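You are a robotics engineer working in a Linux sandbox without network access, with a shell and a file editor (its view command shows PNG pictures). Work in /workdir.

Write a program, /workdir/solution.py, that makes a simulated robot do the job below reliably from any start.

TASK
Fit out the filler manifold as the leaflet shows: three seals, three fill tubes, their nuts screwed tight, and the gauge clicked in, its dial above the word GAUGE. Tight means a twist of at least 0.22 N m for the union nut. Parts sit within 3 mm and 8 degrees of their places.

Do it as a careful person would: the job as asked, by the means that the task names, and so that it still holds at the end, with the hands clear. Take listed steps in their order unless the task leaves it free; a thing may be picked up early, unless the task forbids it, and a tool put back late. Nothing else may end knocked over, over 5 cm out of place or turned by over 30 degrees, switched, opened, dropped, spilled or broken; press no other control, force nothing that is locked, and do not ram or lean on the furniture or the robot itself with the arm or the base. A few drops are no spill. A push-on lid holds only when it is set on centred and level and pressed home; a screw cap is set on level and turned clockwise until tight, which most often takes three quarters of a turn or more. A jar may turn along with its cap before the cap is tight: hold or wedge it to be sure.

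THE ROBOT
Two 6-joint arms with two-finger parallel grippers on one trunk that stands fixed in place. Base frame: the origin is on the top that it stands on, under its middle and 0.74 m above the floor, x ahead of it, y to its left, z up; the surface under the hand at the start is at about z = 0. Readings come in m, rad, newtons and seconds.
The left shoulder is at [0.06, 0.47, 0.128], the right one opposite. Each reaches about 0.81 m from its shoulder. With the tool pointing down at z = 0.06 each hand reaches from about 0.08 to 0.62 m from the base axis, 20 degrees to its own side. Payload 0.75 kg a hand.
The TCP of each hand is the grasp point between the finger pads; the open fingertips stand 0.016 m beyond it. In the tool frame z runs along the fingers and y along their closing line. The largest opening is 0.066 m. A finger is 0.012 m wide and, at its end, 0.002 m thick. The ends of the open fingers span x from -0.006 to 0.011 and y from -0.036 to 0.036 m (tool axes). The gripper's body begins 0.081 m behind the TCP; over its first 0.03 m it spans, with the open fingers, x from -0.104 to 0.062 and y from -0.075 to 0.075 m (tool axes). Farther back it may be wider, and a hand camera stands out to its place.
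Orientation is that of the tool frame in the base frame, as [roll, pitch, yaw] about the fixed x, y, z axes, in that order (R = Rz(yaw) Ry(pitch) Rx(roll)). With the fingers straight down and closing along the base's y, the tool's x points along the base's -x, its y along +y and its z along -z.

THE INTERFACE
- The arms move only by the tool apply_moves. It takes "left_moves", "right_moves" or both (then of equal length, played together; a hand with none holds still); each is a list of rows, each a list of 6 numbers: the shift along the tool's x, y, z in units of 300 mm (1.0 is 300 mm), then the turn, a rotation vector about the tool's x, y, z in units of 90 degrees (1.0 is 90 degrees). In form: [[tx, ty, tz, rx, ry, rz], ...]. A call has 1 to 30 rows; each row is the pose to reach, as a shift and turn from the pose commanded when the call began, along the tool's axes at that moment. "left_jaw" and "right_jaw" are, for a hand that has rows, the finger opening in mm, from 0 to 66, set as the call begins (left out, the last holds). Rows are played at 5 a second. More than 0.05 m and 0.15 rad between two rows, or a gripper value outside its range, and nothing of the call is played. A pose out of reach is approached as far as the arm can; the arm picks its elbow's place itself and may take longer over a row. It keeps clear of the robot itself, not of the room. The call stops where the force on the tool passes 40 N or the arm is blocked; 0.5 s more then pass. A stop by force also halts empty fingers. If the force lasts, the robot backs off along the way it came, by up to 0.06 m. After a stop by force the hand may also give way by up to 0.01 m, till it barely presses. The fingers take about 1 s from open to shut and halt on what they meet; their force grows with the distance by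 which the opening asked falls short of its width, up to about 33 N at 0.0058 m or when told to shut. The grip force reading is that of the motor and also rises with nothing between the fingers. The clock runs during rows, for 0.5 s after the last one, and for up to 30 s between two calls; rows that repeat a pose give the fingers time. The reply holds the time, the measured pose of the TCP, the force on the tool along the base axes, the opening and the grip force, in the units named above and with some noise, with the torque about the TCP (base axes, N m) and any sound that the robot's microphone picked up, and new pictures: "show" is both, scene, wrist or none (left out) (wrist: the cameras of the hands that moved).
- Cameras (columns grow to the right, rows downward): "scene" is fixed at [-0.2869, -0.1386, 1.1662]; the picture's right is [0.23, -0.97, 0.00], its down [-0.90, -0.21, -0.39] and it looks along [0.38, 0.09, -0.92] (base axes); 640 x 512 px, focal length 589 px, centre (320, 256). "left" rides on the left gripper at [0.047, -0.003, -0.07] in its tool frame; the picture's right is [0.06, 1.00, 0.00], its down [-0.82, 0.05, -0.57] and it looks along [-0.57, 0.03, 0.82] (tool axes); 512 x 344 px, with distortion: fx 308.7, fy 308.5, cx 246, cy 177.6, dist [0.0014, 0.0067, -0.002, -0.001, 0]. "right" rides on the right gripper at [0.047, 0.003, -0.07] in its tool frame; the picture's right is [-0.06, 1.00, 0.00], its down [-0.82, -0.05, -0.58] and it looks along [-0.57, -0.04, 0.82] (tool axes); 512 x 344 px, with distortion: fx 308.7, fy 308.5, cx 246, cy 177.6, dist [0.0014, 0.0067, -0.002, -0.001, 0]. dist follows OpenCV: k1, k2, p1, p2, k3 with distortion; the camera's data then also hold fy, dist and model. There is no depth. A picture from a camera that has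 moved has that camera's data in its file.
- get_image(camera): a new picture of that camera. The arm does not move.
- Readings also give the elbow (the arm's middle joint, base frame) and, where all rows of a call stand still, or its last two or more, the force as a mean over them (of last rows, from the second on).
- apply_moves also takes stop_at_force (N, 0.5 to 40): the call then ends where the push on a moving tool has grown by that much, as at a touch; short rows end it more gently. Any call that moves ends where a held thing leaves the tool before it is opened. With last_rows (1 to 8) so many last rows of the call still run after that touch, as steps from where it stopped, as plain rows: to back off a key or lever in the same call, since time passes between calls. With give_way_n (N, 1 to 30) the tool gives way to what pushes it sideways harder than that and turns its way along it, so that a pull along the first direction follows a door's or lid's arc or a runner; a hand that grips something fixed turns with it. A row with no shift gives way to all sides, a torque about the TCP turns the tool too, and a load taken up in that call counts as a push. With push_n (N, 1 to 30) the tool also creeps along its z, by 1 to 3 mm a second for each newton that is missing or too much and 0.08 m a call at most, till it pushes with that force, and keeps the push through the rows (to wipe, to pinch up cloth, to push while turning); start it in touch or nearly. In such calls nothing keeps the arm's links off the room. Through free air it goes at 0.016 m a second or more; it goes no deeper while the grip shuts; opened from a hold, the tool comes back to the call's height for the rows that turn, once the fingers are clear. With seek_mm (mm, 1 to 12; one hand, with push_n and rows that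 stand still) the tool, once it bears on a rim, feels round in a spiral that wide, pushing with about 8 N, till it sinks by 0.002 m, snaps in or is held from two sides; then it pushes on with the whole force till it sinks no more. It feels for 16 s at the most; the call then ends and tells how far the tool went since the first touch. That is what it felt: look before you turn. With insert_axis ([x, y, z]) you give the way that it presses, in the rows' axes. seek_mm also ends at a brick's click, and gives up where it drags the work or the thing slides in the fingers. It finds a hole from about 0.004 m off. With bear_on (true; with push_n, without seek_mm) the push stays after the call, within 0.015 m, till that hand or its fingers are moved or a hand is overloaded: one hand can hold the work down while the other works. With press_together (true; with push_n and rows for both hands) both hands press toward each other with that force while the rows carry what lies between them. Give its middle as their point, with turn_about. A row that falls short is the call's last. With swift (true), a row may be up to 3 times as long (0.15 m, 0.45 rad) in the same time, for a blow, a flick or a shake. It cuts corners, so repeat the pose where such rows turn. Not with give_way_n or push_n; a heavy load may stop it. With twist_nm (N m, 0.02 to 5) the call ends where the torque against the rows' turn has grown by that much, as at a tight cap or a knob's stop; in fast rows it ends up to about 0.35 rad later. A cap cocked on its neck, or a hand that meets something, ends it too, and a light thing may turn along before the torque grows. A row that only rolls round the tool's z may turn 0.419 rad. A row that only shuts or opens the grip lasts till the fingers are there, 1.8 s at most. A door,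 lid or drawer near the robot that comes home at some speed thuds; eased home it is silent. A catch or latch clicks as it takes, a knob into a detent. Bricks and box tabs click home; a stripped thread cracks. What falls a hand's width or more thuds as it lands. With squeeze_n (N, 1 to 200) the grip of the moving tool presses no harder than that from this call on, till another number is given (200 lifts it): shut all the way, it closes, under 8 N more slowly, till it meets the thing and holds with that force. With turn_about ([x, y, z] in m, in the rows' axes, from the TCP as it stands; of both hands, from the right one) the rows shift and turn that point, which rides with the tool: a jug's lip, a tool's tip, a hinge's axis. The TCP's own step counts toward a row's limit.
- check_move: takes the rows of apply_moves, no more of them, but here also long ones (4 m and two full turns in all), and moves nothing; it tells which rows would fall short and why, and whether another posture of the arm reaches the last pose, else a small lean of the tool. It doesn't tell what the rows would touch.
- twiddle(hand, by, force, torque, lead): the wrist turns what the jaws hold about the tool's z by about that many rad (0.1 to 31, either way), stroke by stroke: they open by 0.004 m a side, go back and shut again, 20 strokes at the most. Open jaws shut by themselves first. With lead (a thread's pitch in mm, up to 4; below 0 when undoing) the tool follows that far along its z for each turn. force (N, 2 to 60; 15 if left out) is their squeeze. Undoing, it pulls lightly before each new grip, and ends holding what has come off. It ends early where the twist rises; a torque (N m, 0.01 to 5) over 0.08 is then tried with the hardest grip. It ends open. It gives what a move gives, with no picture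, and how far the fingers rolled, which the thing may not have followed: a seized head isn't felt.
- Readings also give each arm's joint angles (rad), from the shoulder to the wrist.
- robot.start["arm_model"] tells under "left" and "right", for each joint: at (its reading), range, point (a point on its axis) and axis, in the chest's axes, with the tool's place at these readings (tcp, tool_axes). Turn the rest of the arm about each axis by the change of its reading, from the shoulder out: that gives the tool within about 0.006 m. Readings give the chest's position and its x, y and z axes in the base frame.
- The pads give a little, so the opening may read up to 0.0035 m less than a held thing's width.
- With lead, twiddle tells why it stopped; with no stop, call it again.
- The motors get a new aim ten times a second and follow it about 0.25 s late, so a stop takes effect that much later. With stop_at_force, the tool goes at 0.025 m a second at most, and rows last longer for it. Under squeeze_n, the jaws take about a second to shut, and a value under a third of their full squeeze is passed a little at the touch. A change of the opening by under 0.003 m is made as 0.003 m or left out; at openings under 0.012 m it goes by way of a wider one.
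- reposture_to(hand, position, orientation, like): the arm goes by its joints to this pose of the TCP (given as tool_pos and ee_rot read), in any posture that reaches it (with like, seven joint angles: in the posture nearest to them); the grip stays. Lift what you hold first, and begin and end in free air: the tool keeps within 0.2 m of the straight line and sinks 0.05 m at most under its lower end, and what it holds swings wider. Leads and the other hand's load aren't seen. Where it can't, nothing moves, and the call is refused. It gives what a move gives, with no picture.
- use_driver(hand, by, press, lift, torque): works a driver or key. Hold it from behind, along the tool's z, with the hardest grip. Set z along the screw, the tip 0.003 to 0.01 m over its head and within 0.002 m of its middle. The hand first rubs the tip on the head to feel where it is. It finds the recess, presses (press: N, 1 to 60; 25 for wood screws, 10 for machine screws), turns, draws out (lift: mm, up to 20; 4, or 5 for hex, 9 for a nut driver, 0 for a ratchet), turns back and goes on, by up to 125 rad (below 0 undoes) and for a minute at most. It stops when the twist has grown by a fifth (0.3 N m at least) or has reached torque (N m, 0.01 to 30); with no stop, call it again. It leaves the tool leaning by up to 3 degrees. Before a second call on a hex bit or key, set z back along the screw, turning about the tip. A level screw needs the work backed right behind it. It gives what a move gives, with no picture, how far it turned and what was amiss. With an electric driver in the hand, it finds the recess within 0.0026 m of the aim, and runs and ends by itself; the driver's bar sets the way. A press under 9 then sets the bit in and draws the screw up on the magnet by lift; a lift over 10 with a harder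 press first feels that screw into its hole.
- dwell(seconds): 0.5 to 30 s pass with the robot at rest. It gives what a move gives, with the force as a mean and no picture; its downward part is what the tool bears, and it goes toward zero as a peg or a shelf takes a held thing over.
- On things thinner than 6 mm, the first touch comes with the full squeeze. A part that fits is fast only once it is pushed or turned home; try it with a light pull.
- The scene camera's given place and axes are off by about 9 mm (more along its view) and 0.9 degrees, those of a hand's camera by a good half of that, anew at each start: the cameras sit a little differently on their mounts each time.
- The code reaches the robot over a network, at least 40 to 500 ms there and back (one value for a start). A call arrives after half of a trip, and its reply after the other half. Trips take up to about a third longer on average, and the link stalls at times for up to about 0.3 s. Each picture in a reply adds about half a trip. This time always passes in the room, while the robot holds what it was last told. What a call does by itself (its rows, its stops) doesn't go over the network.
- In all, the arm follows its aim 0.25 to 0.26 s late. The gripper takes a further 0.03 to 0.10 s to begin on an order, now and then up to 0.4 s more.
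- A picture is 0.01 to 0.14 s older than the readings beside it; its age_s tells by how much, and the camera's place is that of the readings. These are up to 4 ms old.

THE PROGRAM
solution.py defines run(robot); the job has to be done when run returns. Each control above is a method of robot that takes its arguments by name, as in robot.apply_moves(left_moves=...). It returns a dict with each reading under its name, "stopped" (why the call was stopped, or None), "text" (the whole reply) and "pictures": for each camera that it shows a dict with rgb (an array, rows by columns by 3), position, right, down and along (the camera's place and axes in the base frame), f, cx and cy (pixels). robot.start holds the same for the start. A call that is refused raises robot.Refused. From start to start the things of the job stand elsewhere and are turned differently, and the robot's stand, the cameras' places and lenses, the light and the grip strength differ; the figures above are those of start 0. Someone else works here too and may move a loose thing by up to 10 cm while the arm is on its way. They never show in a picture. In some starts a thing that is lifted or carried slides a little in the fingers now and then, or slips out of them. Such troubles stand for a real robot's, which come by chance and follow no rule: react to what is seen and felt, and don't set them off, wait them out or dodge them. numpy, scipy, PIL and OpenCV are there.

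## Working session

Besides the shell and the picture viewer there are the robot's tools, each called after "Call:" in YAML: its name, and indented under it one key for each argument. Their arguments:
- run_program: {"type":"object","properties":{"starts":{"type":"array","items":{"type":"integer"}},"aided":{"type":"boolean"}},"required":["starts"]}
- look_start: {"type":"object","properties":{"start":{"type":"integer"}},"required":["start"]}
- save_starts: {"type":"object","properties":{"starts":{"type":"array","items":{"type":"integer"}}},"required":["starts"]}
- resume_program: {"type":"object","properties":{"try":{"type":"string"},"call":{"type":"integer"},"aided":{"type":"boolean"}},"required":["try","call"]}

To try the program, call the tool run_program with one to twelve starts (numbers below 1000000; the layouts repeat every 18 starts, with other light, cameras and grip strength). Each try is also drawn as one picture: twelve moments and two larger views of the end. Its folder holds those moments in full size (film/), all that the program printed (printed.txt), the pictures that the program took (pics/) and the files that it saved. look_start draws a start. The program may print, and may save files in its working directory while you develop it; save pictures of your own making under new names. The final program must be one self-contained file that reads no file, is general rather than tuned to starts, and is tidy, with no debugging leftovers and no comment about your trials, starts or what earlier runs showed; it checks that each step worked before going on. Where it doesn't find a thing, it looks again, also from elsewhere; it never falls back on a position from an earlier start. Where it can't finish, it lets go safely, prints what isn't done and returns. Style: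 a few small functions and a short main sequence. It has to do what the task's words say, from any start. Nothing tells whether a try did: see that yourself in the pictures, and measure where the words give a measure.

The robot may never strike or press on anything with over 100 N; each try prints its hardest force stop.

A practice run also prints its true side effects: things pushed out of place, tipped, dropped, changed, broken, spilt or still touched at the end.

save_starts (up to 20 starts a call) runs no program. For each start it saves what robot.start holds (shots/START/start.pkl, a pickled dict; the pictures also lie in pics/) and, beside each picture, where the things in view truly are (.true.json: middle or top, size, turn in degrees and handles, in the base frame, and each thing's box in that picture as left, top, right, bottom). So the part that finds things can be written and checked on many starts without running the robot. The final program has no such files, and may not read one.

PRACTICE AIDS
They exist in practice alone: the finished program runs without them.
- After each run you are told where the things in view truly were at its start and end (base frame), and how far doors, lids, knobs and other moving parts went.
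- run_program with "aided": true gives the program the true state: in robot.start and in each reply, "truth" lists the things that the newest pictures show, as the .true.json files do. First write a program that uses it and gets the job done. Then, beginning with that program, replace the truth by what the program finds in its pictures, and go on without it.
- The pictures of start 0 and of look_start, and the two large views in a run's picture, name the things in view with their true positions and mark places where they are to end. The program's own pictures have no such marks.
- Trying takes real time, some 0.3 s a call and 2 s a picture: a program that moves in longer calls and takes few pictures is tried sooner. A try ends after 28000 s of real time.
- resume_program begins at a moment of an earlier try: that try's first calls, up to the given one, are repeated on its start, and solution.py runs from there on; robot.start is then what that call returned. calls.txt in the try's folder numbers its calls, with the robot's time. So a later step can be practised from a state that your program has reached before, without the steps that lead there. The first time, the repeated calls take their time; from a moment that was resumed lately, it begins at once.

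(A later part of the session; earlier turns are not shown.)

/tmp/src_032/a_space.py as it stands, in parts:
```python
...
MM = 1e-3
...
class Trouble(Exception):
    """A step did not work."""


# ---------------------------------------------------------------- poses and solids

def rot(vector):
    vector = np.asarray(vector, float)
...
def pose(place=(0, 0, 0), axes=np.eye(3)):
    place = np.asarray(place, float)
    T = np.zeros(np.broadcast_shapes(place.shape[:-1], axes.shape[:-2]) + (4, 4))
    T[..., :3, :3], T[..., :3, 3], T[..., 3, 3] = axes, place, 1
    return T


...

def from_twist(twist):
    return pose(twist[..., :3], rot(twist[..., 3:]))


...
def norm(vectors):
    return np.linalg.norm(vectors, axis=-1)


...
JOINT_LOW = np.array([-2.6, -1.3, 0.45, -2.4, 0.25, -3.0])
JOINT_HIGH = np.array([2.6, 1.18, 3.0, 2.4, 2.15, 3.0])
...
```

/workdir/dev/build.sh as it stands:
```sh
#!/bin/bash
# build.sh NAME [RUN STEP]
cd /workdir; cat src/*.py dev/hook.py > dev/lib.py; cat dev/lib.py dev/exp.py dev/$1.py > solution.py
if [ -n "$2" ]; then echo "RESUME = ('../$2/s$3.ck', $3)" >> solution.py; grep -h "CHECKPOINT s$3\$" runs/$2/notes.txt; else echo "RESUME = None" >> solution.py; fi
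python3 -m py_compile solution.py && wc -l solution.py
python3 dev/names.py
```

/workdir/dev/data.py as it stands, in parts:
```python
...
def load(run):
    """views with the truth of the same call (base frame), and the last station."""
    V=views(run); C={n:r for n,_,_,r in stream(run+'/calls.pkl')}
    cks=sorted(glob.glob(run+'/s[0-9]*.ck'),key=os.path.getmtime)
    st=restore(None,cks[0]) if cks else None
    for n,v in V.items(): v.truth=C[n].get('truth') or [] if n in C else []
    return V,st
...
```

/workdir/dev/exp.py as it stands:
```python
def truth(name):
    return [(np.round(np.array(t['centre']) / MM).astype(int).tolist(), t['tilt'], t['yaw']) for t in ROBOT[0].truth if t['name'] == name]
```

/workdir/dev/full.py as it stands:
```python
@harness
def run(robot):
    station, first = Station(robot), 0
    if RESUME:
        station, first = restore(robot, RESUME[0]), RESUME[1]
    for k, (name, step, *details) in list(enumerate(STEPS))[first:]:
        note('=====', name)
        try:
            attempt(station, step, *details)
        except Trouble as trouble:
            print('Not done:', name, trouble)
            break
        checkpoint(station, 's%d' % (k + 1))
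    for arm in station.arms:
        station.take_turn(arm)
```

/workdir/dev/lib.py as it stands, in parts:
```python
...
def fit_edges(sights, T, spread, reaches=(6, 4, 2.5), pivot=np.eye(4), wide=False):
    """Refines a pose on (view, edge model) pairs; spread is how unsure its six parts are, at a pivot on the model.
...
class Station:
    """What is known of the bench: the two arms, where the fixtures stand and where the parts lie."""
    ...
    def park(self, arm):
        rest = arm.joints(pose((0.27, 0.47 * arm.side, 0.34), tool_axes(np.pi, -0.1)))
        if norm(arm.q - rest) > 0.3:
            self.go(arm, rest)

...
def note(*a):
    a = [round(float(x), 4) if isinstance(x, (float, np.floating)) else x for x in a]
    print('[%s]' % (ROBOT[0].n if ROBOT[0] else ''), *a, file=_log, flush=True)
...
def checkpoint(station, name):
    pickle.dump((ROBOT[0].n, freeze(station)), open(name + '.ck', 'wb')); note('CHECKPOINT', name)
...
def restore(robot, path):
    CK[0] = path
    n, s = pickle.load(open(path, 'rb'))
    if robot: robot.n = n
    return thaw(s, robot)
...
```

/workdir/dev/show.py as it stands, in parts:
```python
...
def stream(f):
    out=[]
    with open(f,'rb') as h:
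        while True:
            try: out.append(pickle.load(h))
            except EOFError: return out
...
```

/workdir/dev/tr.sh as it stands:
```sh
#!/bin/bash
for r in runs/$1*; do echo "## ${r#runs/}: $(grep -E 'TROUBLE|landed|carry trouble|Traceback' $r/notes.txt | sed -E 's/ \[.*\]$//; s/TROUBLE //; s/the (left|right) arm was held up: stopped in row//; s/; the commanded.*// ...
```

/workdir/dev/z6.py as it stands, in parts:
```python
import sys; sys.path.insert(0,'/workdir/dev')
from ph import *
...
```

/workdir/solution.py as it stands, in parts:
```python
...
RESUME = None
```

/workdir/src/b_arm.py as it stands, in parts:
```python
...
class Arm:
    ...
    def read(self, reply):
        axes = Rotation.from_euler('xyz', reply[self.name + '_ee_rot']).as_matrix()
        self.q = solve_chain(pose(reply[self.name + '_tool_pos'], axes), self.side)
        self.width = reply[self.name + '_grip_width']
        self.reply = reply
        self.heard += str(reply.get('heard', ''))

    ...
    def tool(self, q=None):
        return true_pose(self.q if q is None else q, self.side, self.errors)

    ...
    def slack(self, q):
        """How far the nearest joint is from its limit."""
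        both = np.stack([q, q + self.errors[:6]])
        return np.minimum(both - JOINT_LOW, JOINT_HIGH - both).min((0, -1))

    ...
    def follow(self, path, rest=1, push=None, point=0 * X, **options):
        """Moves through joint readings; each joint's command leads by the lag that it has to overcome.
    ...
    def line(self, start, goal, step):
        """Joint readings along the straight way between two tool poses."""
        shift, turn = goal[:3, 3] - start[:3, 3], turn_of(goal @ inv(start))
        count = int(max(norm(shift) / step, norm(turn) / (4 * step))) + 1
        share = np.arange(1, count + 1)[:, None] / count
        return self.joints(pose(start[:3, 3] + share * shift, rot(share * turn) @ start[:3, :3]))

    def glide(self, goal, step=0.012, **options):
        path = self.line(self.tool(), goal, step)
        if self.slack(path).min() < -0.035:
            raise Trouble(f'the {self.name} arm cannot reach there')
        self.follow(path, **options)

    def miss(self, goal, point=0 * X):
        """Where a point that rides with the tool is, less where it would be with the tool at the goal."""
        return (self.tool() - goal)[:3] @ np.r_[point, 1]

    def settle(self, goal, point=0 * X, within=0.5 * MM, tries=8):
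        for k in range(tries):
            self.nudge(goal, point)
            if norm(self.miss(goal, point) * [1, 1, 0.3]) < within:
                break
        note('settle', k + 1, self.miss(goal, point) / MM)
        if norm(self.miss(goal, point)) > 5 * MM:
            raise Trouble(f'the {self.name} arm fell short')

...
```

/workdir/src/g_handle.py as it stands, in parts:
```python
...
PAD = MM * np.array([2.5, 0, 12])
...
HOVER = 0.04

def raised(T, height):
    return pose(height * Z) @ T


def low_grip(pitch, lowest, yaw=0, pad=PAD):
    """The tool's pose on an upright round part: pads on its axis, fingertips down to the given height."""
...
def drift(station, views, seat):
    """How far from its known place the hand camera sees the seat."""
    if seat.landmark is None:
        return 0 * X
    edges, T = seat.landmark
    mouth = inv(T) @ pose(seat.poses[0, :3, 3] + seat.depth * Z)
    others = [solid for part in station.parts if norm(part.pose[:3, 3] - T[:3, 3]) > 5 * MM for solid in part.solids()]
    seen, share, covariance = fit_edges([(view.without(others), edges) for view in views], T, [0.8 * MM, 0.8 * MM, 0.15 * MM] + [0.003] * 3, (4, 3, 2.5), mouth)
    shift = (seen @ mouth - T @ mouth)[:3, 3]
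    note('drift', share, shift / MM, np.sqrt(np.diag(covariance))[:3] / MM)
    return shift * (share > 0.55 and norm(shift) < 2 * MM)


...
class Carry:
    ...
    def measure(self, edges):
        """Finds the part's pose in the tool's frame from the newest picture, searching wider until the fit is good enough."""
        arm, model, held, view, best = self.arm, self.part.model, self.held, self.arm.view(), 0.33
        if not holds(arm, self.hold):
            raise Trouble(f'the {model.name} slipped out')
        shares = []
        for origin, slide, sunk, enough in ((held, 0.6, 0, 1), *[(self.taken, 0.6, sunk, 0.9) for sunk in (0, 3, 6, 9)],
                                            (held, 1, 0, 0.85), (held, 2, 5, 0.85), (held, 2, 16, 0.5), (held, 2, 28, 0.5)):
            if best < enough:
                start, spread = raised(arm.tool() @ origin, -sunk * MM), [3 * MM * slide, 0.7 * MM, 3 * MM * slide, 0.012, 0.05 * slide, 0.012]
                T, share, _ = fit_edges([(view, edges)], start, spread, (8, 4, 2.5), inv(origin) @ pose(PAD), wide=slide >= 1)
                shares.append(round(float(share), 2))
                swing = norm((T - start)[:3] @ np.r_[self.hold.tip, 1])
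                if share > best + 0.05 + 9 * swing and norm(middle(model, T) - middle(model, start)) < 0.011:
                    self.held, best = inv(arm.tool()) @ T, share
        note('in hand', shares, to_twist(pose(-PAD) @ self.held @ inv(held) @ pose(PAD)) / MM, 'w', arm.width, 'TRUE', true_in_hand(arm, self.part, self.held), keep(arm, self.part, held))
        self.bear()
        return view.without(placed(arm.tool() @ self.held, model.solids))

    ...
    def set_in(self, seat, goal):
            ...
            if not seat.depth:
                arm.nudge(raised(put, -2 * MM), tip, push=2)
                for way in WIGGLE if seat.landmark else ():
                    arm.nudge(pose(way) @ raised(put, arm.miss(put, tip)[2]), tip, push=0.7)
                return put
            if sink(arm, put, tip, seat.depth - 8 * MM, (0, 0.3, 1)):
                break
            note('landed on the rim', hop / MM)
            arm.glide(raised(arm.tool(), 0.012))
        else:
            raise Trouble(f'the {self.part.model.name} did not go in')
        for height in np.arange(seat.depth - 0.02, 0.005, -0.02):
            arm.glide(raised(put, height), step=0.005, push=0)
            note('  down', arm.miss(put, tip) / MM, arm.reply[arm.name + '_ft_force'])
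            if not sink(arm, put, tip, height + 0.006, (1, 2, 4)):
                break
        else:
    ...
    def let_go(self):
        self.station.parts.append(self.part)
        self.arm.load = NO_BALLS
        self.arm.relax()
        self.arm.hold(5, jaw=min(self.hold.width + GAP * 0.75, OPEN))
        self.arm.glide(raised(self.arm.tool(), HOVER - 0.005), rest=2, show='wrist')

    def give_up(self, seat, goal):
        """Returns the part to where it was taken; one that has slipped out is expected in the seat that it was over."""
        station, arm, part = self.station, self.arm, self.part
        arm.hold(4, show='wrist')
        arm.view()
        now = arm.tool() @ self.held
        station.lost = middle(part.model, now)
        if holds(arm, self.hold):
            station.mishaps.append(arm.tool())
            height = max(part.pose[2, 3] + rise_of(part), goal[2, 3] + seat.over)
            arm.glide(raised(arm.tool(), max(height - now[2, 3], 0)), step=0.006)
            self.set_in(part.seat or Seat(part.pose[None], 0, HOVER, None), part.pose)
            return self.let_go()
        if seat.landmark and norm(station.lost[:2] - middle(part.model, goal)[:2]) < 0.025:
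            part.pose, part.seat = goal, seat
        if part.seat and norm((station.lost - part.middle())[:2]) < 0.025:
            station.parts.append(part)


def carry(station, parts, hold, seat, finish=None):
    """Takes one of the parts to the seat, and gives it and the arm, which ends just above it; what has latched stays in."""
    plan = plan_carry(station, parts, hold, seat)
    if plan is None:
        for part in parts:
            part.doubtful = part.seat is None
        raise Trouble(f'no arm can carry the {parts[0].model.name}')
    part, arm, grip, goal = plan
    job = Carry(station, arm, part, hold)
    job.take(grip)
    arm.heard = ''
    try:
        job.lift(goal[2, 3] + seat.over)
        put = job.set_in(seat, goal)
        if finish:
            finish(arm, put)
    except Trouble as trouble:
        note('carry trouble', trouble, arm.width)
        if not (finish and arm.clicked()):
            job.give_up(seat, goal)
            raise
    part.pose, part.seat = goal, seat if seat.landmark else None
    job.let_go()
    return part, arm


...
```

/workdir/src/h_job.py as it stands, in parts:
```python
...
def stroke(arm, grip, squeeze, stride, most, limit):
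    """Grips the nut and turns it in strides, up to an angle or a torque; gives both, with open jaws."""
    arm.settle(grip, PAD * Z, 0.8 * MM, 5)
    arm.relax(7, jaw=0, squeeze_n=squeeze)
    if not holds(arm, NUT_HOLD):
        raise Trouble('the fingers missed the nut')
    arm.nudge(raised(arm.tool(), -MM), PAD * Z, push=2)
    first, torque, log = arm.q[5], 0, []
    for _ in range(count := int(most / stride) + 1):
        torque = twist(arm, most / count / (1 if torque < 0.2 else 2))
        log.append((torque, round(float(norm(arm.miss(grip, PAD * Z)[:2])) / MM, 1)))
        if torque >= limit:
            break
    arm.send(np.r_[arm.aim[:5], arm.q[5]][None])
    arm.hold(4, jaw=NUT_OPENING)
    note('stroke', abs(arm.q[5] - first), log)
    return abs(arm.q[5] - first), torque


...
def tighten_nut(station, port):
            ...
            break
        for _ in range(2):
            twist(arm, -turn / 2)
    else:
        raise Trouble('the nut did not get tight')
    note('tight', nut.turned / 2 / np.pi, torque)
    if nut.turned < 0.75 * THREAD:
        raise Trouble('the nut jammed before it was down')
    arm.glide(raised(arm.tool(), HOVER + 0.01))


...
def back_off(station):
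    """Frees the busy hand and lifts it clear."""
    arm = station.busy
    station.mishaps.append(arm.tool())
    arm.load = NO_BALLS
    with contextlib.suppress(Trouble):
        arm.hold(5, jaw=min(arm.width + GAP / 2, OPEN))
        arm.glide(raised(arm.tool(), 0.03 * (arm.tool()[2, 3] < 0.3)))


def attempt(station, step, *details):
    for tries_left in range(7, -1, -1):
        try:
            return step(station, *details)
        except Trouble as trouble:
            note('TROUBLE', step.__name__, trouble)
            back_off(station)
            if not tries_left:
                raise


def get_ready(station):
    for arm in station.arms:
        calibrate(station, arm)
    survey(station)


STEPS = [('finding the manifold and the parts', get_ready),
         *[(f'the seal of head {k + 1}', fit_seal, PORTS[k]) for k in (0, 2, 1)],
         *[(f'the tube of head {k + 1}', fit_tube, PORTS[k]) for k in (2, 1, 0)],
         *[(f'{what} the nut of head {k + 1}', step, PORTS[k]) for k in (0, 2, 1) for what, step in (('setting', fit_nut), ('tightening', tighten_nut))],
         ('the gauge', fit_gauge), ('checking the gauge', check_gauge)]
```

```bash
cd /workdir; python3 - <<'E'
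import sys; sys.path.insert(0,'/workdir/dev'); from sub import *
sub('g_handle.py','''def raised(T, height):
    return pose(height * Z) @ T


''','')
sub('a_space.py','''def from_twist(twist):''','''def raised(T, height):
    return pose(height * Z) @ T


def from_twist(twist):''')
sub('b_arm.py','''    def miss(self, goal, point=0 * X):''','''    def withdraw(self, height, step=0.012, **options):
        """Straight up, or as nearly so as the joints allow."""
        self.follow(np.clip(self.line(self.tool(), raised(self.tool(), height), step), JOINT_LOW - 0.08, JOINT_HIGH + 0.08), **options)

    def miss(self, goal, point=0 * X):''')
sub('g_handle.py','arm.glide(raised(arm.tool(), 0.012))','arm.withdraw(0.012)')
sub('g_handle.py',"self.arm.glide(raised(self.arm.tool(), HOVER - 0.005), rest=2, show='wrist')","self.arm.withdraw(HOVER - 0.005, rest=2, show='wrist')")
sub('g_handle.py',"arm.glide(raised(arm.tool(), max(height - now[2, 3], 0)), step=0.006)","arm.withdraw(max(height - now[2, 3], 0), step=0.006)")
sub('h_job.py',"arm.glide(raised(arm.tool(), HOVER + 0.01))","arm.withdraw(HOVER + 0.01)")
sub('h_job.py',"arm.glide(raised(arm.tool(), 0.03 * (arm.tool()[2, 3] < 0.3)))","arm.withdraw(0.03 * (arm.tool()[2, 3] < 0.3))")
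E
dev/build.sh full; python3 - <<'E'
import pickle
st=pickle.load(open('/workdir/shots/0/start.pkl','rb'))
for j in st['arm_model']['left']['joints'] if 'joints' in st['arm_model']['left'] else []: print(j['range'])
E
grep -h -B3 -A0 'cannot reach' runs/040_start116/notes.txt | head; python3 - <<'E'
import sys; sys.path.insert(0,'/workdir/dev'); import os; os.chdir('/workdir')
from show import *
for n,name,kw,r in stream('runs/040_start116/calls.pkl'):
    if 156<=n<=161: print(n,len(kw.get('left_moves',[])),kw.get('left_jaw'),r['left_tool_pos'],r['left_joint angles'] if 'left_joint angles' in r else [r[k] for k in r if 'joint' in k and 'left' in k])
E
```

```text
1908 solution.py
[145] in hand [0.89] [  0.155   0.009  -0.104  -0.466 -20.943  -0.099] w 0.0229 TRUE (array([-0.7,  0.2,  1. ]), 1) 
[145] drift 0.7234 [-0.155 -0.002 -0.006] [0.102 0.8   0.148]
[152] settle 6 [-0.121  0.144 -2.394]
[160] TROUBLE fit_seal the left arm cannot reach there
156 2 None [0.2052, -0.0253, 0.1692] [1.311, 0.771, 0.0, 0.581, -0.068, 1.934, -0.332]
157 2 None [0.2054, -0.0254, 0.1699] [1.311, 0.771, 0.0, 0.579, -0.068, 1.934, -0.332]
158 2 None [0.2049, -0.0245, 0.1704] [1.311, 0.77, 0.0, 0.579, -0.068, 1.939, -0.332]
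159 2 None [0.2048, -0.0245, 0.1709] [1.311, 0.77, 0.0, 0.578, -0.068, 1.939, -0.332]
160 5 36.0 [0.2051, -0.0246, 0.1699] [1.311, 0.77, 0.0, 0.581, -0.068, 1.936, -0.332]
161 5 44.0 [0.2051, -0.0246, 0.1698] [1.311, 0.77, 0.0, 0.581, -0.07, 1.936, -0.332]
```

```bash
cd /workdir; python3 - <<'E'
import sys; sys.path.insert(0,'/workdir/dev'); from sub import *
cut('b_arm.py','    def withdraw(self','    def miss(self','''    def withdraw(self, height, step=0.012, **options):
        """Straight up by that much, or as far as the arm reaches."""
        path = self.line(self.tool(), raised(self.tool(), height), step)
        within = np.logical_and.accumulate(self.slack(path) > -0.1)
        self.follow(path[:max(within.sum(), 1)], **options)

''')
E
dev/build.sh full
```

```text
1910 solution.py
```

Call:
run_program:
  starts: [114,132,120,121,122,123,124,125,126,127,128,129]
  aided: true

```text
start 114: the program ran to its end; ended at 1072 s after 663 calls; force stops 0; side effects: none; picture: runs/041_start114/film.png
truly, at the start (base frame, m): tube seal middle [0.225, 0.19, 0.005], turned 20.0 degrees; fill tube middle [0.135, 0.26, 0.089], turned -90.0 degrees; tube seal middle [0.093, -0.041, 0.005], turned 106.0 degrees; fill tube middle [0.2, 0.26, 0.089], turned -90.0 degrees; tube seal middle [0.1, -0.223, 0.005], turned -170.0 degrees; fill tube middle [0.265, 0.26, 0.089], turned -90.0 degrees; union nut middle [0.081, -0.141, 0.012], turned 62.0 degrees; union nut middle [0.327, 0.054, 0.012], turned 61.0 degrees; union nut middle [0.33, -0.3, 0.012], turned -10.0 degrees; pressure gauge middle [0.285, -0.208, 0.015], turned -58.0 degrees; leaflet middle [0.508, -0.386, 0.133], turned -88.0 degrees
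truly, at the end (base frame, m): fill tube middle [0.21, -0.085, 0.105], turned -143.0 degrees; fill tube middle [0.21, -0.01, 0.105], turned -133.0 degrees; fill tube middle [0.21, 0.065, 0.105], turned -127.0 degrees; union nut middle [0.21, -0.085, 0.155], turned 12.0 degrees; union nut middle [0.21, 0.065, 0.155], turned 24.0 degrees; union nut middle [0.21, -0.01, 0.155], turned 15.0 degrees; pressure gauge middle [0.21, -0.155, 0.186], turned -90.0 degrees; leaflet middle [0.508, -0.386, 0.133], turned -88.0 degrees

start 132: the program ran to its end; ended at 1137 s after 650 calls; force stops 0; side effects: none; picture: runs/041_start132/film.png
truly, at the start (base frame, m): tube seal middle [0.225, 0.19, 0.005], turned 20.0 degrees; fill tube middle [0.135, 0.26, 0.089], turned -90.0 degrees; tube seal middle [0.093, -0.041, 0.005], turned 106.0 degrees; fill tube middle [0.2, 0.26, 0.089], turned -90.0 degrees; tube seal middle [0.1, -0.223, 0.005], turned -170.0 degrees; fill tube middle [0.265, 0.26, 0.089], turned -90.0 degrees; union nut middle [0.081, -0.141, 0.012], turned 62.0 degrees; union nut middle [0.327, 0.054, 0.012], turned 61.0 degrees; union nut middle [0.33, -0.3, 0.012], turned -10.0 degrees; pressure gauge middle [0.285, -0.208, 0.015], turned -58.0 degrees; leaflet middle [0.508, -0.386, 0.133], turned -88.0 degrees
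truly, at the end (base frame, m): fill tube middle [0.21, 0.065, 0.105], turned -111.0 degrees; fill tube middle [0.21, -0.011, 0.105], turned -71.0 degrees; fill tube middle [0.21, -0.085, 0.105], turned -80.0 degrees; union nut middle [0.21, -0.085, 0.155], turned 13.0 degrees; union nut middle [0.21, 0.065, 0.155], turned 23.0 degrees; union nut middle [0.21, -0.01, 0.155], turned 13.0 degrees; pressure gauge middle [0.21, -0.155, 0.186], turned -89.0 degrees; leaflet middle [0.508, -0.386, 0.133], turned -88.0 degrees

start 120: the program ran to its end; ended at 1132 s after 640 calls; force stops 0; side effects: none; picture: runs/041_start120/film.png
truly, at the start (base frame, m): tube seal middle [0.378, -0.026, 0.005], turned 30.0 degrees; fill tube middle [0.135, 0.26, 0.089], turned -90.0 degrees; tube seal middle [0.313, -0.094, 0.005], turned -101.0 degrees; fill tube middle [0.2, 0.26, 0.089], turned -90.0 degrees; tube seal middle [0.393, -0.124, 0.005], turned -141.0 degrees; fill tube middle [0.265, 0.26, 0.089], turned -90.0 degrees; union nut middle [0.268, 0.174, 0.012], turned 148.0 degrees; union nut middle [0.188, -0.299, 0.012], turned 11.0 degrees; union nut middle [0.108, -0.039, 0.012], turned -173.0 degrees; pressure gauge middle [0.299, -0.156, 0.012], turned 79.0 degrees; leaflet middle [0.464, -0.424, 0.133], turned -90.0 degrees
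truly, at the end (base frame, m): fill tube middle [0.21, -0.085, 0.105], turned -142.0 degrees; fill tube middle [0.21, 0.065, 0.105], turned -121.0 degrees; fill tube middle [0.21, -0.01, 0.105], turned -91.0 degrees; union nut middle [0.21, -0.01, 0.155], turned 155.0 degrees; union nut middle [0.21, -0.085, 0.155], turned 18.0 degrees; union nut middle [0.21, 0.065, 0.155], turned 168.0 degrees; pressure gauge middle [0.21, -0.155, 0.186], turned -90.0 degrees; leaflet middle [0.464, -0.424, 0.133], turned -90.0 degrees

start 121: the program ran to its end; ended at 1100 s after 644 calls; force stops 0; side effects: none; picture: runs/041_start121/film.png
truly, at the start (base frame, m): tube seal middle [0.285, 0.394, 0.005], turned 172.0 degrees; fill tube middle [0.135, 0.31, 0.089], turned -90.0 degrees; tube seal middle [0.348, 0.197, 0.005], turned 156.0 degrees; fill tube middle [0.2, 0.31, 0.089], turned -90.0 degrees; tube seal middle [0.109, -0.006, 0.005], turned -16.0 degrees; fill tube middle [0.265, 0.31, 0.089], turned -90.0 degrees; union nut middle [0.342, -0.155, 0.012], turned -68.0 degrees; union nut middle [0.202, -0.429, 0.012], turned -103.0 degrees; union nut middle [0.361, -0.01, 0.012], turned -89.0 degrees; pressure gauge middle [0.309, -0.068, 0.012], turned 65.0 degrees; leaflet middle [0.511, -0.327, 0.133], turned -91.0 degrees
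truly, at the end (base frame, m): fill tube middle [0.21, -0.035, 0.105], turned -132.0 degrees; fill tube middle [0.21, 0.115, 0.105], turned -124.0 degrees; fill tube middle [0.21, 0.04, 0.105], turned -92.0 degrees; union nut middle [0.21, -0.035, 0.155], turned -77.0 degrees; union nut middle [0.21, 0.04, 0.155], turned 163.0 degrees; union nut middle [0.21, 0.115, 0.155], turned -113.0 degrees; pressure gauge middle [0.21, -0.105, 0.186], turned -90.0 degrees; leaflet middle [0.511, -0.327, 0.133], turned -91.0 degrees

start 122: the program ran to its end; ended at 1158 s after 624 calls; force stops 0; side effects: none; picture: runs/041_start122/film.png
truly, at the start (base frame, m): tube seal middle [0.012, -0.175, 0.005], turned 16.0 degrees; fill tube middle [0.135, 0.26, 0.089], turned -90.0 degrees; tube seal middle [0.275, 0.176, 0.005], turned -74.0 degrees; fill tube middle [0.2, 0.26, 0.089], turned -90.0 degrees; tube seal middle [0.129, -0.349, 0.005], turned 120.0 degrees; fill tube middle [0.265, 0.26, 0.089], turned -90.0 degrees; union nut middle [0.201, -0.301, 0.012], turned -86.0 degrees; union nut middle [0.13, -0.211, 0.012], turned -7.0 degrees; union nut middle [0.106, -0.1, 0.012], turned -145.0 degrees; pressure gauge middle [0.287, -0.219, 0.012], turned -2.0 degrees; leaflet middle [0.457, -0.382, 0.133], turned -86.0 degrees
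truly, at the end (base frame, m): fill tube middle [0.21, -0.084, 0.105], turned -144.0 degrees; fill tube middle [0.21, 0.065, 0.105], turned -113.0 degrees; fill tube middle [0.21, -0.01, 0.105], turned -92.0 degrees; union nut middle [0.21, -0.01, 0.155], turned -95.0 degrees; union nut middle [0.21, -0.085, 0.155], turned -31.0 degrees; union nut middle [0.21, 0.065, 0.155], turned -139.0 degrees; pressure gauge middle [0.21, -0.155, 0.186], turned -90.0 degrees; leaflet middle [0.457, -0.382, 0.133], turned -86.0 degrees

start 123: the program ran to its end; ended at 1127 s after 631 calls; force stops 0; side effects: none; picture: runs/041_start123/film.png
truly, at the start (base frame, m): tube seal middle [0.042, -0.153, 0.005], turned 31.0 degrees; fill tube middle [0.135, 0.26, 0.089], turned -90.0 degrees; tube seal middle [0.128, -0.091, 0.005], turned 67.0 degrees; fill tube middle [0.2, 0.26, 0.089], turned -90.0 degrees; tube seal middle [0.065, -0.297, 0.005], turned -118.0 degrees; union nut middle [0.204, -0.315, 0.012], turned -164.0 degrees; union nut middle [0.187, -0.248, 0.012], turned 168.0 degrees; union nut middle [0.422, -0.01, 0.012], turned -64.0 degrees; pressure gauge middle [0.219, -0.449, 0.012], turned -37.0 degrees; leaflet middle [0.481, -0.416, 0.133], turned -83.0 degrees
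truly, at the end (base frame, m): fill tube middle [0.21, -0.085, 0.105], turned -143.0 degrees; fill tube middle [0.21, 0.065, 0.105], turned -112.0 degrees; fill tube middle [0.21, -0.01, 0.105], turned -94.0 degrees; union nut middle [0.21, -0.085, 0.155], turned -157.0 degrees; union nut middle [0.21, -0.01, 0.155], turned 145.0 degrees; union nut middle [0.21, 0.065, 0.155], turned -87.0 degrees; pressure gauge middle [0.21, -0.155, 0.186], turned -91.0 degrees; leaflet middle [0.481, -0.416, 0.133], turned -83.0 degrees

start 124: the program ran to its end; ended at 1153 s after 627 calls; force stops 0; side effects: none; picture: runs/041_start124/film.png
truly, at the start (base frame, m): tube seal middle [0.404, 0.215, 0.005], turned -71.0 degrees; fill tube middle [0.135, 0.31, 0.089], turned -90.0 degrees; tube seal middle [0.117, 0.185, 0.005], turned 85.0 degrees; fill tube middle [0.2, 0.31, 0.089], turned -90.0 degrees; tube seal middle [0.325, 0.079, 0.005], turned -1.0 degrees; fill tube middle [0.265, 0.31, 0.089], turned -90.0 degrees; union nut middle [0.094, 0.028, 0.012], turned 108.0 degrees; union nut middle [0.365, -0.083, 0.012], turned 41.0 degrees; union nut middle [0.242, -0.219, 0.012], turned 38.0 degrees; pressure gauge middle [0.348, -0.217, 0.012], turned 8.0 degrees; leaflet middle [0.511, -0.357, 0.133], turned -90.0 degrees
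truly, at the end (base frame, m): fill tube middle [0.21, 0.115, 0.105], turned -111.0 degrees; fill tube middle [0.21, 0.039, 0.105], turned -101.0 degrees; fill tube middle [0.21, -0.035, 0.105], turned -102.0 degrees; union nut middle [0.21, 0.04, 0.155], turned 101.0 degrees; union nut middle [0.21, 0.115, 0.155], turned 18.0 degrees; union nut middle [0.21, -0.035, 0.155], turned 29.0 degrees; pressure gauge middle [0.21, -0.105, 0.186], turned -90.0 degrees; leaflet middle [0.511, -0.357, 0.133], turned -90.0 degrees

start 125: the program ran to its end; ended at 1094 s after 626 calls; force stops 0; side effects: none; picture: runs/041_start125/film.png
truly, at the start (base frame, m): tube seal middle [0.063, 0.111, 0.005], turned 160.0 degrees; fill tube middle [0.135, 0.26, 0.089], turned -90.0 degrees; tube seal middle [0.37, -0.003, 0.005], turned -80.0 degrees; fill tube middle [0.2, 0.26, 0.089], turned -90.0 degrees; tube seal middle [0.351, 0.042, 0.005], turned -3.0 degrees; fill tube middle [0.265, 0.26, 0.089], turned -90.0 degrees; union nut middle [0.18, -0.349, 0.012], turned -82.0 degrees; union nut middle [0.093, -0.123, 0.012], turned 1.0 degrees; union nut middle [0.313, -0.097, 0.012], turned 0.0 degrees; pressure gauge middle [0.307, -0.325, 0.012], turned 57.0 degrees; leaflet middle [0.5, -0.35, 0.133], turned -92.0 degrees
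truly, at the end (base frame, m): fill tube middle [0.21, -0.085, 0.105], turned -122.0 degrees; fill tube middle [0.21, -0.01, 0.105], turned -133.0 degrees; fill tube middle [0.21, 0.065, 0.105], turned -126.0 degrees; union nut middle [0.21, -0.01, 0.155], turned -22.0 degrees; union nut middle [0.21, 0.065, 0.155], turned 9.0 degrees; union nut middle [0.21, -0.085, 0.155], turned -20.0 degrees; pressure gauge middle [0.21, -0.155, 0.186], turned -89.0 degrees; leaflet middle [0.5, -0.35, 0.133], turned -92.0 degrees

start 126: the program ran to its end; ended at 1013 s after 602 calls; force stops 0; side effects: none; picture: runs/041_start126/film.png
truly, at the start (base frame, m): tube seal middle [0.374, -0.033, 0.005], turned 160.0 degrees; fill tube middle [0.135, 0.26, 0.089], turned -90.0 degrees; tube seal middle [0.085, -0.097, 0.005], turned 148.0 degrees; fill tube middle [0.2, 0.26, 0.089], turned -90.0 degrees; tube seal middle [0.102, -0.197, 0.005], turned 59.0 degrees; fill tube middle [0.265, 0.26, 0.089], turned -90.0 degrees; union nut middle [0.091, -0.31, 0.012], turned -39.0 degrees; union nut middle [0.201, -0.285, 0.012], turned -139.0 degrees; union nut middle [0.015, -0.246, 0.012], turned 47.0 degrees; pressure gauge middle [0.275, -0.48, 0.012], turned 135.0 degrees; leaflet middle [0.462, -0.394, 0.133], turned -89.0 degrees
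truly, at the end (base frame, m): fill tube middle [0.21, -0.085, 0.105], turned -122.0 degrees; fill tube middle [0.21, -0.01, 0.105], turned -132.0 degrees; fill tube middle [0.21, 0.065, 0.105], turned -122.0 degrees; union nut middle [0.21, -0.01, 0.155], turned -7.0 degrees; union nut middle [0.21, -0.085, 0.155], turned -131.0 degrees; union nut middle [0.21, 0.065, 0.155], turned -44.0 degrees; pressure gauge middle [0.21, -0.155, 0.186], turned -89.0 degrees; leaflet middle [0.462, -0.394, 0.133], turned -89.0 degrees

start 127: the program ran to its end; ended at 1073 s after 611 calls; force stops 0; side effects: none; picture: runs/041_start127/film.png
truly, at the start (base frame, m): tube seal middle [0.011, 0.093, 0.005], turned -125.0 degrees; fill tube middle [0.135, 0.26, 0.089], turned -90.0 degrees; tube seal middle [0.059, 0.063, 0.005], turned 86.0 degrees; fill tube middle [0.2, 0.26, 0.089], turned -90.0 degrees; tube seal middle [0.296, 0.189, 0.005], turned -47.0 degrees; fill tube middle [0.265, 0.26, 0.089], turned -90.0 degrees; union nut middle [0.246, -0.269, 0.012], turned -145.0 degrees; union nut middle [0.139, -0.018, 0.012], turned -118.0 degrees; union nut middle [0.037, -0.169, 0.012], turned 139.0 degrees; pressure gauge middle [0.323, -0.131, 0.012], turned -63.0 degrees; leaflet middle [0.514, -0.374, 0.133], turned -89.0 degrees
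truly, at the end (base frame, m): fill tube middle [0.211, -0.085, 0.105], turned -143.0 degrees; fill tube middle [0.21, -0.01, 0.105], turned -132.0 degrees; fill tube middle [0.21, 0.065, 0.105], turned -122.0 degrees; union nut middle [0.21, -0.085, 0.155], turned -154.0 degrees; union nut middle [0.21, -0.01, 0.155], turned -151.0 degrees; union nut middle [0.21, 0.065, 0.155], turned 84.0 degrees; pressure gauge middle [0.21, -0.155, 0.186], turned -90.0 degrees; leaflet middle [0.514, -0.374, 0.133], turned -89.0 degrees

start 128: the program ran to its end; ended at 1101 s after 605 calls; force stops 0; side effects: none; picture: runs/041_start128/film.png
truly, at the start (base frame, m): tube seal middle [0.081, 0.121, 0.005], turned -116.0 degrees; fill tube middle [0.135, 0.26, 0.089], turned -90.0 degrees; tube seal middle [0.38, 0.16, 0.005], turned -41.0 degrees; fill tube middle [0.2, 0.26, 0.089], turned -90.0 degrees; tube seal middle [0.012, 0.136, 0.005], turned -128.0 degrees; fill tube middle [0.265, 0.26, 0.089], turned -90.0 degrees; union nut middle [0.335, -0.156, 0.012], turned 70.0 degrees; union nut middle [0.36, 0.032, 0.012], turned -130.0 degrees; union nut middle [-0.001, -0.309, 0.012], turned -171.0 degrees; pressure gauge middle [0.111, -0.147, 0.012], turned -55.0 degrees; leaflet middle [0.489, -0.379, 0.133], turned -87.0 degrees
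truly, at the end (base frame, m): fill tube middle [0.21, -0.085, 0.105], turned -131.0 degrees; fill tube middle [0.21, -0.01, 0.105], turned -133.0 degrees; fill tube middle [0.21, 0.064, 0.105], turned -132.0 degrees; union nut middle [0.21, -0.085, 0.155], turned 82.0 degrees; union nut middle [0.21, 0.065, 0.155], turned -154.0 degrees; union nut middle [0.21, -0.01, 0.155], turned -173.0 degrees; pressure gauge middle [0.21, -0.155, 0.186], turned -90.0 degrees; leaflet middle [0.489, -0.379, 0.133], turned -87.0 degrees

start 129: the program ran to its end; ended at 1059 s after 610 calls; force stops 0; side effects: none; picture: runs/041_start129/film.png
truly, at the start (base frame, m): tube seal middle [0.107, -0.157, 0.005], turned 21.0 degrees; fill tube middle [0.135, 0.21, 0.089], turned -90.0 degrees; tube seal middle [0.345, -0.229, 0.005], turned -107.0 degrees; fill tube middle [0.2, 0.21, 0.089], turned -90.0 degrees; tube seal middle [0.316, -0.184, 0.005], turned -174.0 degrees; fill tube middle [0.265, 0.21, 0.089], turned -90.0 degrees; union nut middle [0.097, -0.326, 0.012], turned 42.0 degrees; union nut middle [0.23, -0.323, 0.012], turned -173.0 degrees; union nut middle [0.024, -0.185, 0.012], turned -65.0 degrees; pressure gauge middle [0.307, -0.47, 0.018], turned 96.0 degrees; leaflet middle [0.499, -0.355, 0.133], turned -88.0 degrees
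truly, at the end (base frame, m): fill tube middle [0.21, -0.135, 0.105], turned -142.0 degrees; fill tube middle [0.21, -0.06, 0.105], turned -138.0 degrees; fill tube middle [0.21, 0.014, 0.105], turned -132.0 degrees; union nut middle [0.21, -0.06, 0.155], turned -112.0 degrees; union nut middle [0.21, -0.135, 0.155], turned -157.0 degrees; union nut middle [0.21, 0.015, 0.155], turned -124.0 degrees; pressure gauge middle [0.21, -0.205, 0.186], turned -90.0 degrees; leaflet middle [0.499, -0.355, 0.133], turned -88.0 degrees
```

```bash
cd /workdir; dev/tr.sh 041; grep -h '] tight' runs/04[01]_*/notes.txt | awk '{printf "%.2f/%.2f ", $3,$4}'; echo; grep -h 'real' runs/041_*/notes.txt | awk '{printf "%d/%d ", $3,$5}'; echo; grep -h stroke runs/041_start126/notes.txt | head -6 | cut -c1-400; cat runs/041_start126/printed.txt | head; ls runs/041_start126 | head -40
```

```text
## 041_start114: 
## 041_start120: [75] fit_seal the seal is not where it was;[243] fit_nut  6 (left hand): the held thing left the tool;
## 041_start121: [124] fit_seal the seal did not sit in its recess;
## 041_start122: 
## 041_start123: 
## 041_start124: [74] fit_seal the seal did not sit in its recess;
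## 041_start125: [559] fit_gauge the gauge is not where it was;
## 041_start126: 
## 041_start127: [548] fit_gauge the gauge is not where it was;
## 041_start128: [195] fit_tube  8 (left hand): the held thing left the tool;
## 041_start129: [558] fit_gauge something is in the way of the gauge;
## 041_start132: [121] fit_seal the seal did not sit in its recess;
3.08/0.48 3.10/0.42 3.13/0.47 3.12/0.59 3.13/0.55 3.09/0.45 3.06/0.44 3.11/0.48 3.04/0.44 3.15/0.42 3.04/0.44 3.13/0.48 3.15/0.43 3.14/0.44 3.08/0.44 3.08/0.52 3.13/0.46 3.11/0.44 3.13/0.47 3.03/0.44 3.15/0.44 3.15/0.45 3.09/0.54 3.05/0.43 3.10/0.47 3.15/0.50 3.09/0.45 3.05/0.51 3.10/0.45 3.12/0.44 3.08/0.48 3.09/0.45 3.11/0.42 3.10/0.43 3.19/0.45 3.09/0.46 3.09/0.46 3.06/0.48 3.12/0.44 3.11/0.43 3.11/0.42 3.10/0.49 3.11/0.46 3.11/0.51 3.15/0.48 3.04/0.44 3.04/0.50 3.12/0.43 3.05/0.43 3.11/0.44 3.10/0.42 3.03/0.47 3.08/0.53 3.11/0.47 3.09/0.46 3.06/0.42 3.13/0.44 3.07/0.50 3.12/0.43 3.06/0.45 3.06/0.44 3.04/0.43 3.09/0.45 3.14/0.43 3.04/0.48 3.09/0.54 3.10/0.43 3.16/0.46 3.10/0.45 
839/43 872/51 859/42 911/43 866/46 872/46 858/51 799/40 854/49 852/51 844/42 864/45 
[266] stroke 5.2236 [(0.07, 1.0), (0.04, 1.5), (0.02, 1.6), (0.06, 1.2), (0.07, 0.6)]
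[280] stroke 5.231 [(0.06, 1.2), (0.08, 1.5), (0.04, 2.0), (0.04, 1.4), (0.06, 0.8)]
[292] stroke 5.2248 [(0.06, 0.8), (0.02, 1.2), (0.02, 1.3), (0.07, 1.1), (0.04, 0.8)]
[301] stroke 1.8393 [(0.12, 1.0), (0.08, 1.5)]
[335] stroke 1.9194 [(0.09, 0.3), (0.08, 0.3), (0.09, 0.4), (0.05, 0.4), (0.08, 0.5), (0.06, 0.6), (0.07, 0.6), (0.02, 0.6), (0.03, 0.7), (0.09, 0.8), (0.03, 0.8), (0.07, 0.9), (0.1, 1.0), (0.07, 1.0), (0.02, 1.0), (0.07, 1.0), (0.1, 1.1), (0.09, 1.2), (0.09, 1.2), (0.07, 1.3), (0.06, 1.0), (0.19, 1.4), (0.25, 1.3), (0.3, 1.4), (0.33, 1.4), (0.39, 1.5), (0.46, 1.5)]
[374] stroke 5.2272 [(0.08, 1.0), (0.06, 1.1), (0.04, 1.0), (0.1, 1.2), (0.05, 1.3)]
calls.pkl
calls.txt
film
film.png
held.pkl
notes.txt
pics
printed.txt
s1.ck
s10.ck
s11.ck
s12.ck
s13.ck
s14.ck
s15.ck
s2.ck
s3.ck
s4.ck
s5.ck
s6.ck
s7.ck
s8.ck
s9.ck
solution.py
stood.ck
views.pkl
```

```bash
cd /workdir; python3 - <<'E'
import sys; sys.path.insert(0,'/workdir/dev'); from sub import *
sub('g_handle.py','''        shares = []
''','')
sub('g_handle.py','''                shares.append(round(float(share), 2))
''','')
sub('g_handle.py',"note('in hand', shares,","note('in hand', [round(float(best), 2)],")
sub('g_handle.py',"seen, share, covariance = fit_edges(","seen, share, _ = fit_edges(")
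sub('g_handle.py',"note('drift', share, shift / MM, np.sqrt(np.diag(covariance))[:3] / MM)","note('drift', share, shift / MM)")
sub('b_arm.py',"for k in range(tries):","for _ in range(tries):")
sub('b_arm.py',"note('settle', k + 1,","note('settle', _ + 1,")
sub('h_job.py',"first, torque, log = arm.q[5], 0, []","first, torque = arm.q[5], 0")
sub('h_job.py','''        log.append((torque, round(float(norm(arm.miss(grip, PAD * Z)[:2])) / MM, 1)))
''','')
sub('h_job.py',"note('stroke', abs(arm.q[5] - first), log)","note('stroke', abs(arm.q[5] - first), torque)")
sub('a_space.py','''    """A step did not work."""
''','''    """A step did not work."""


# A search that leaves no candidate ends in one of the latter two.
FAULTS = (Trouble, ValueError, IndexError)
''')
sub('g_handle.py',"    except Trouble as trouble:\n        note('carry trouble', trouble, arm.width)","    except FAULTS:\n        note('carry trouble', traceback.format_exc()[-100:].replace('\\n', ' '), arm.width)")
cut('h_job.py','def attempt(station','def get_ready','''def attempt(station, name, step, *details):
    """Tries a step until it has worked, eight times at most."""
    for _ in range(8):
        try:
            step(station, *details)
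            return True
        except FAULTS as fault:
            note('TROUBLE', step.__name__, fault if isinstance(fault, Trouble) else traceback.format_exc())
            reason = fault
            back_off(station)
    print(f'Gave up on {name}: {reason}.')
    return False


''')
s=open('src/h_job.py').read().rstrip('\n')+'''


def run(robot):
    station, steps = Station(robot), list(STEPS)
    while steps and attempt(station, *steps[0]):
        steps.pop(0)
    for arm in station.arms:
        with contextlib.suppress(*FAULTS):
            station.park(arm)
    for name, *_ in steps:
        print('Not done:', name)
'''
open('src/h_job.py','w').write(s)
open('dev/full.py','w').write('''_run, _attempt = run, attempt
def attempt(station, name, *rest):
    note('=====', name); ok = _attempt(station, name, *rest)
    if ok: checkpoint(station, 's%d' % ([s[0] for s in ALL].index(name) + 1))
    return ok
ALL = list(STEPS)
@harness
def run(robot):
    global Station
    if RESUME:
        station = restore(robot, RESUME[0]); del STEPS[:RESUME[1]]; _Station = Station; Station = lambda robot: station
    _run(robot)
''')
open('dev/final.sh','w').write('''#!/bin/bash
cd /workdir; cat src/*.py | grep -vE '^ *(note|checkpoint)\\(' > final.py; python3 -m py_compile final.py && wc -l final.py
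python3 -m pyflakes final.py 2>/dev/null
''')
E
chmod +x dev/final.sh; dev/final.sh; cat dev/names.py | head -30; awk 'length>130' final.py | wc -l;  awk 'length>120' final.py | wc -l; grep -c '^ *def ' final.py; python3 -c "import pyflakes" ; python3 -c "import black"
```

```text
1791 final.py
"""Reports global names used but not defined in solution.py."""
import ast, builtins, symtable, sys
src=open('/workdir/solution.py').read()
top=symtable.symtable(src,'s','exec'); defined={s.get_name() for s in top.get_symbols() if s.is_assigned() or s.is_imported() or s.is_namespace()}|set(dir(builtins))
used=set()
def walk(t):
    for s in t.get_symbols():
        if s.is_referenced() and (t is top or s.is_global()):
            used.add(s.get_name())
            if s.get_name() not in defined: print('UNDEFINED',s.get_name(),'in',t.get_name())
    for c in t.get_children(): walk(c)
walk(top)
if len(sys.argv)>1: print('unused',defined-used-set(dir(builtins)))
34
74
171Traceback (most recent call last):
  File "<string>", line 1, in <module>
    import pyflakes
ModuleNotFoundError: No module named 'pyflakes'
Traceback (most recent call last):
  File "<string>", line 1, in <module>
    import black
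ModuleNotFoundError: No module named 'black'
```

```bash
cd /workdir; ls; wc -l src/*.py; cat dev/final.sh; cat dev/build.sh; cat dev/full.py; cat dev/names.py
```

```text
__pycache__
dev
final.py
pics
runs
shots
solution.py
src
start0
v
  194 src/a_space.py
  221 src/b_arm.py
  240 src/c_vision.py
  237 src/d_models.py
  171 src/e_calib.py
  159 src/f_survey.py
  369 src/g_handle.py
  229 src/h_job.py
 1820 total
#!/bin/bash
cd /workdir; cat src/*.py | grep -vE '^ *(note|checkpoint)\(' > final.py; python3 -m py_compile final.py && wc -l final.py
python3 -m pyflakes final.py 2>/dev/null
#!/bin/bash
# build.sh NAME [RUN STEP]
cd /workdir; cat src/*.py dev/hook.py > dev/lib.py; cat dev/lib.py dev/exp.py dev/$1.py > solution.py
if [ -n "$2" ]; then echo "RESUME = ('../$2/s$3.ck', $3)" >> solution.py; grep -h "CHECKPOINT s$3\$" runs/$2/notes.txt; else echo "RESUME = None" >> solution.py; fi
python3 -m py_compile solution.py && wc -l solution.py
python3 dev/names.py
_run, _attempt = run, attempt
def attempt(station, name, *rest):
    note('=====', name); ok = _attempt(station, name, *rest)
    if ok: checkpoint(station, 's%d' % ([s[0] for s in ALL].index(name) + 1))
    return ok
ALL = list(STEPS)
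@harness
def run(robot):
    global Station
    if RESUME:
        station = restore(robot, RESUME[0]); del STEPS[:RESUME[1]]; _Station = Station; Station = lambda robot: station
    _run(robot)
"""Reports global names used but not defined in solution.py."""
import ast, builtins, symtable, sys
src=open('/workdir/solution.py').read()
top=symtable.symtable(src,'s','exec'); defined={s.get_name() for s in top.get_symbols() if s.is_assigned() or s.is_imported() or s.is_namespace()}|set(dir(builtins))
used=set()
def walk(t):
    for s in t.get_symbols():
        if s.is_referenced() and (t is top or s.is_global()):
            used.add(s.get_name())
            if s.get_name() not in defined: print('UNDEFINED',s.get_name(),'in',t.get_name())
    for c in t.get_children(): walk(c)
walk(top)
if len(sys.argv)>1: print('unused',defined-used-set(dir(builtins)))
```

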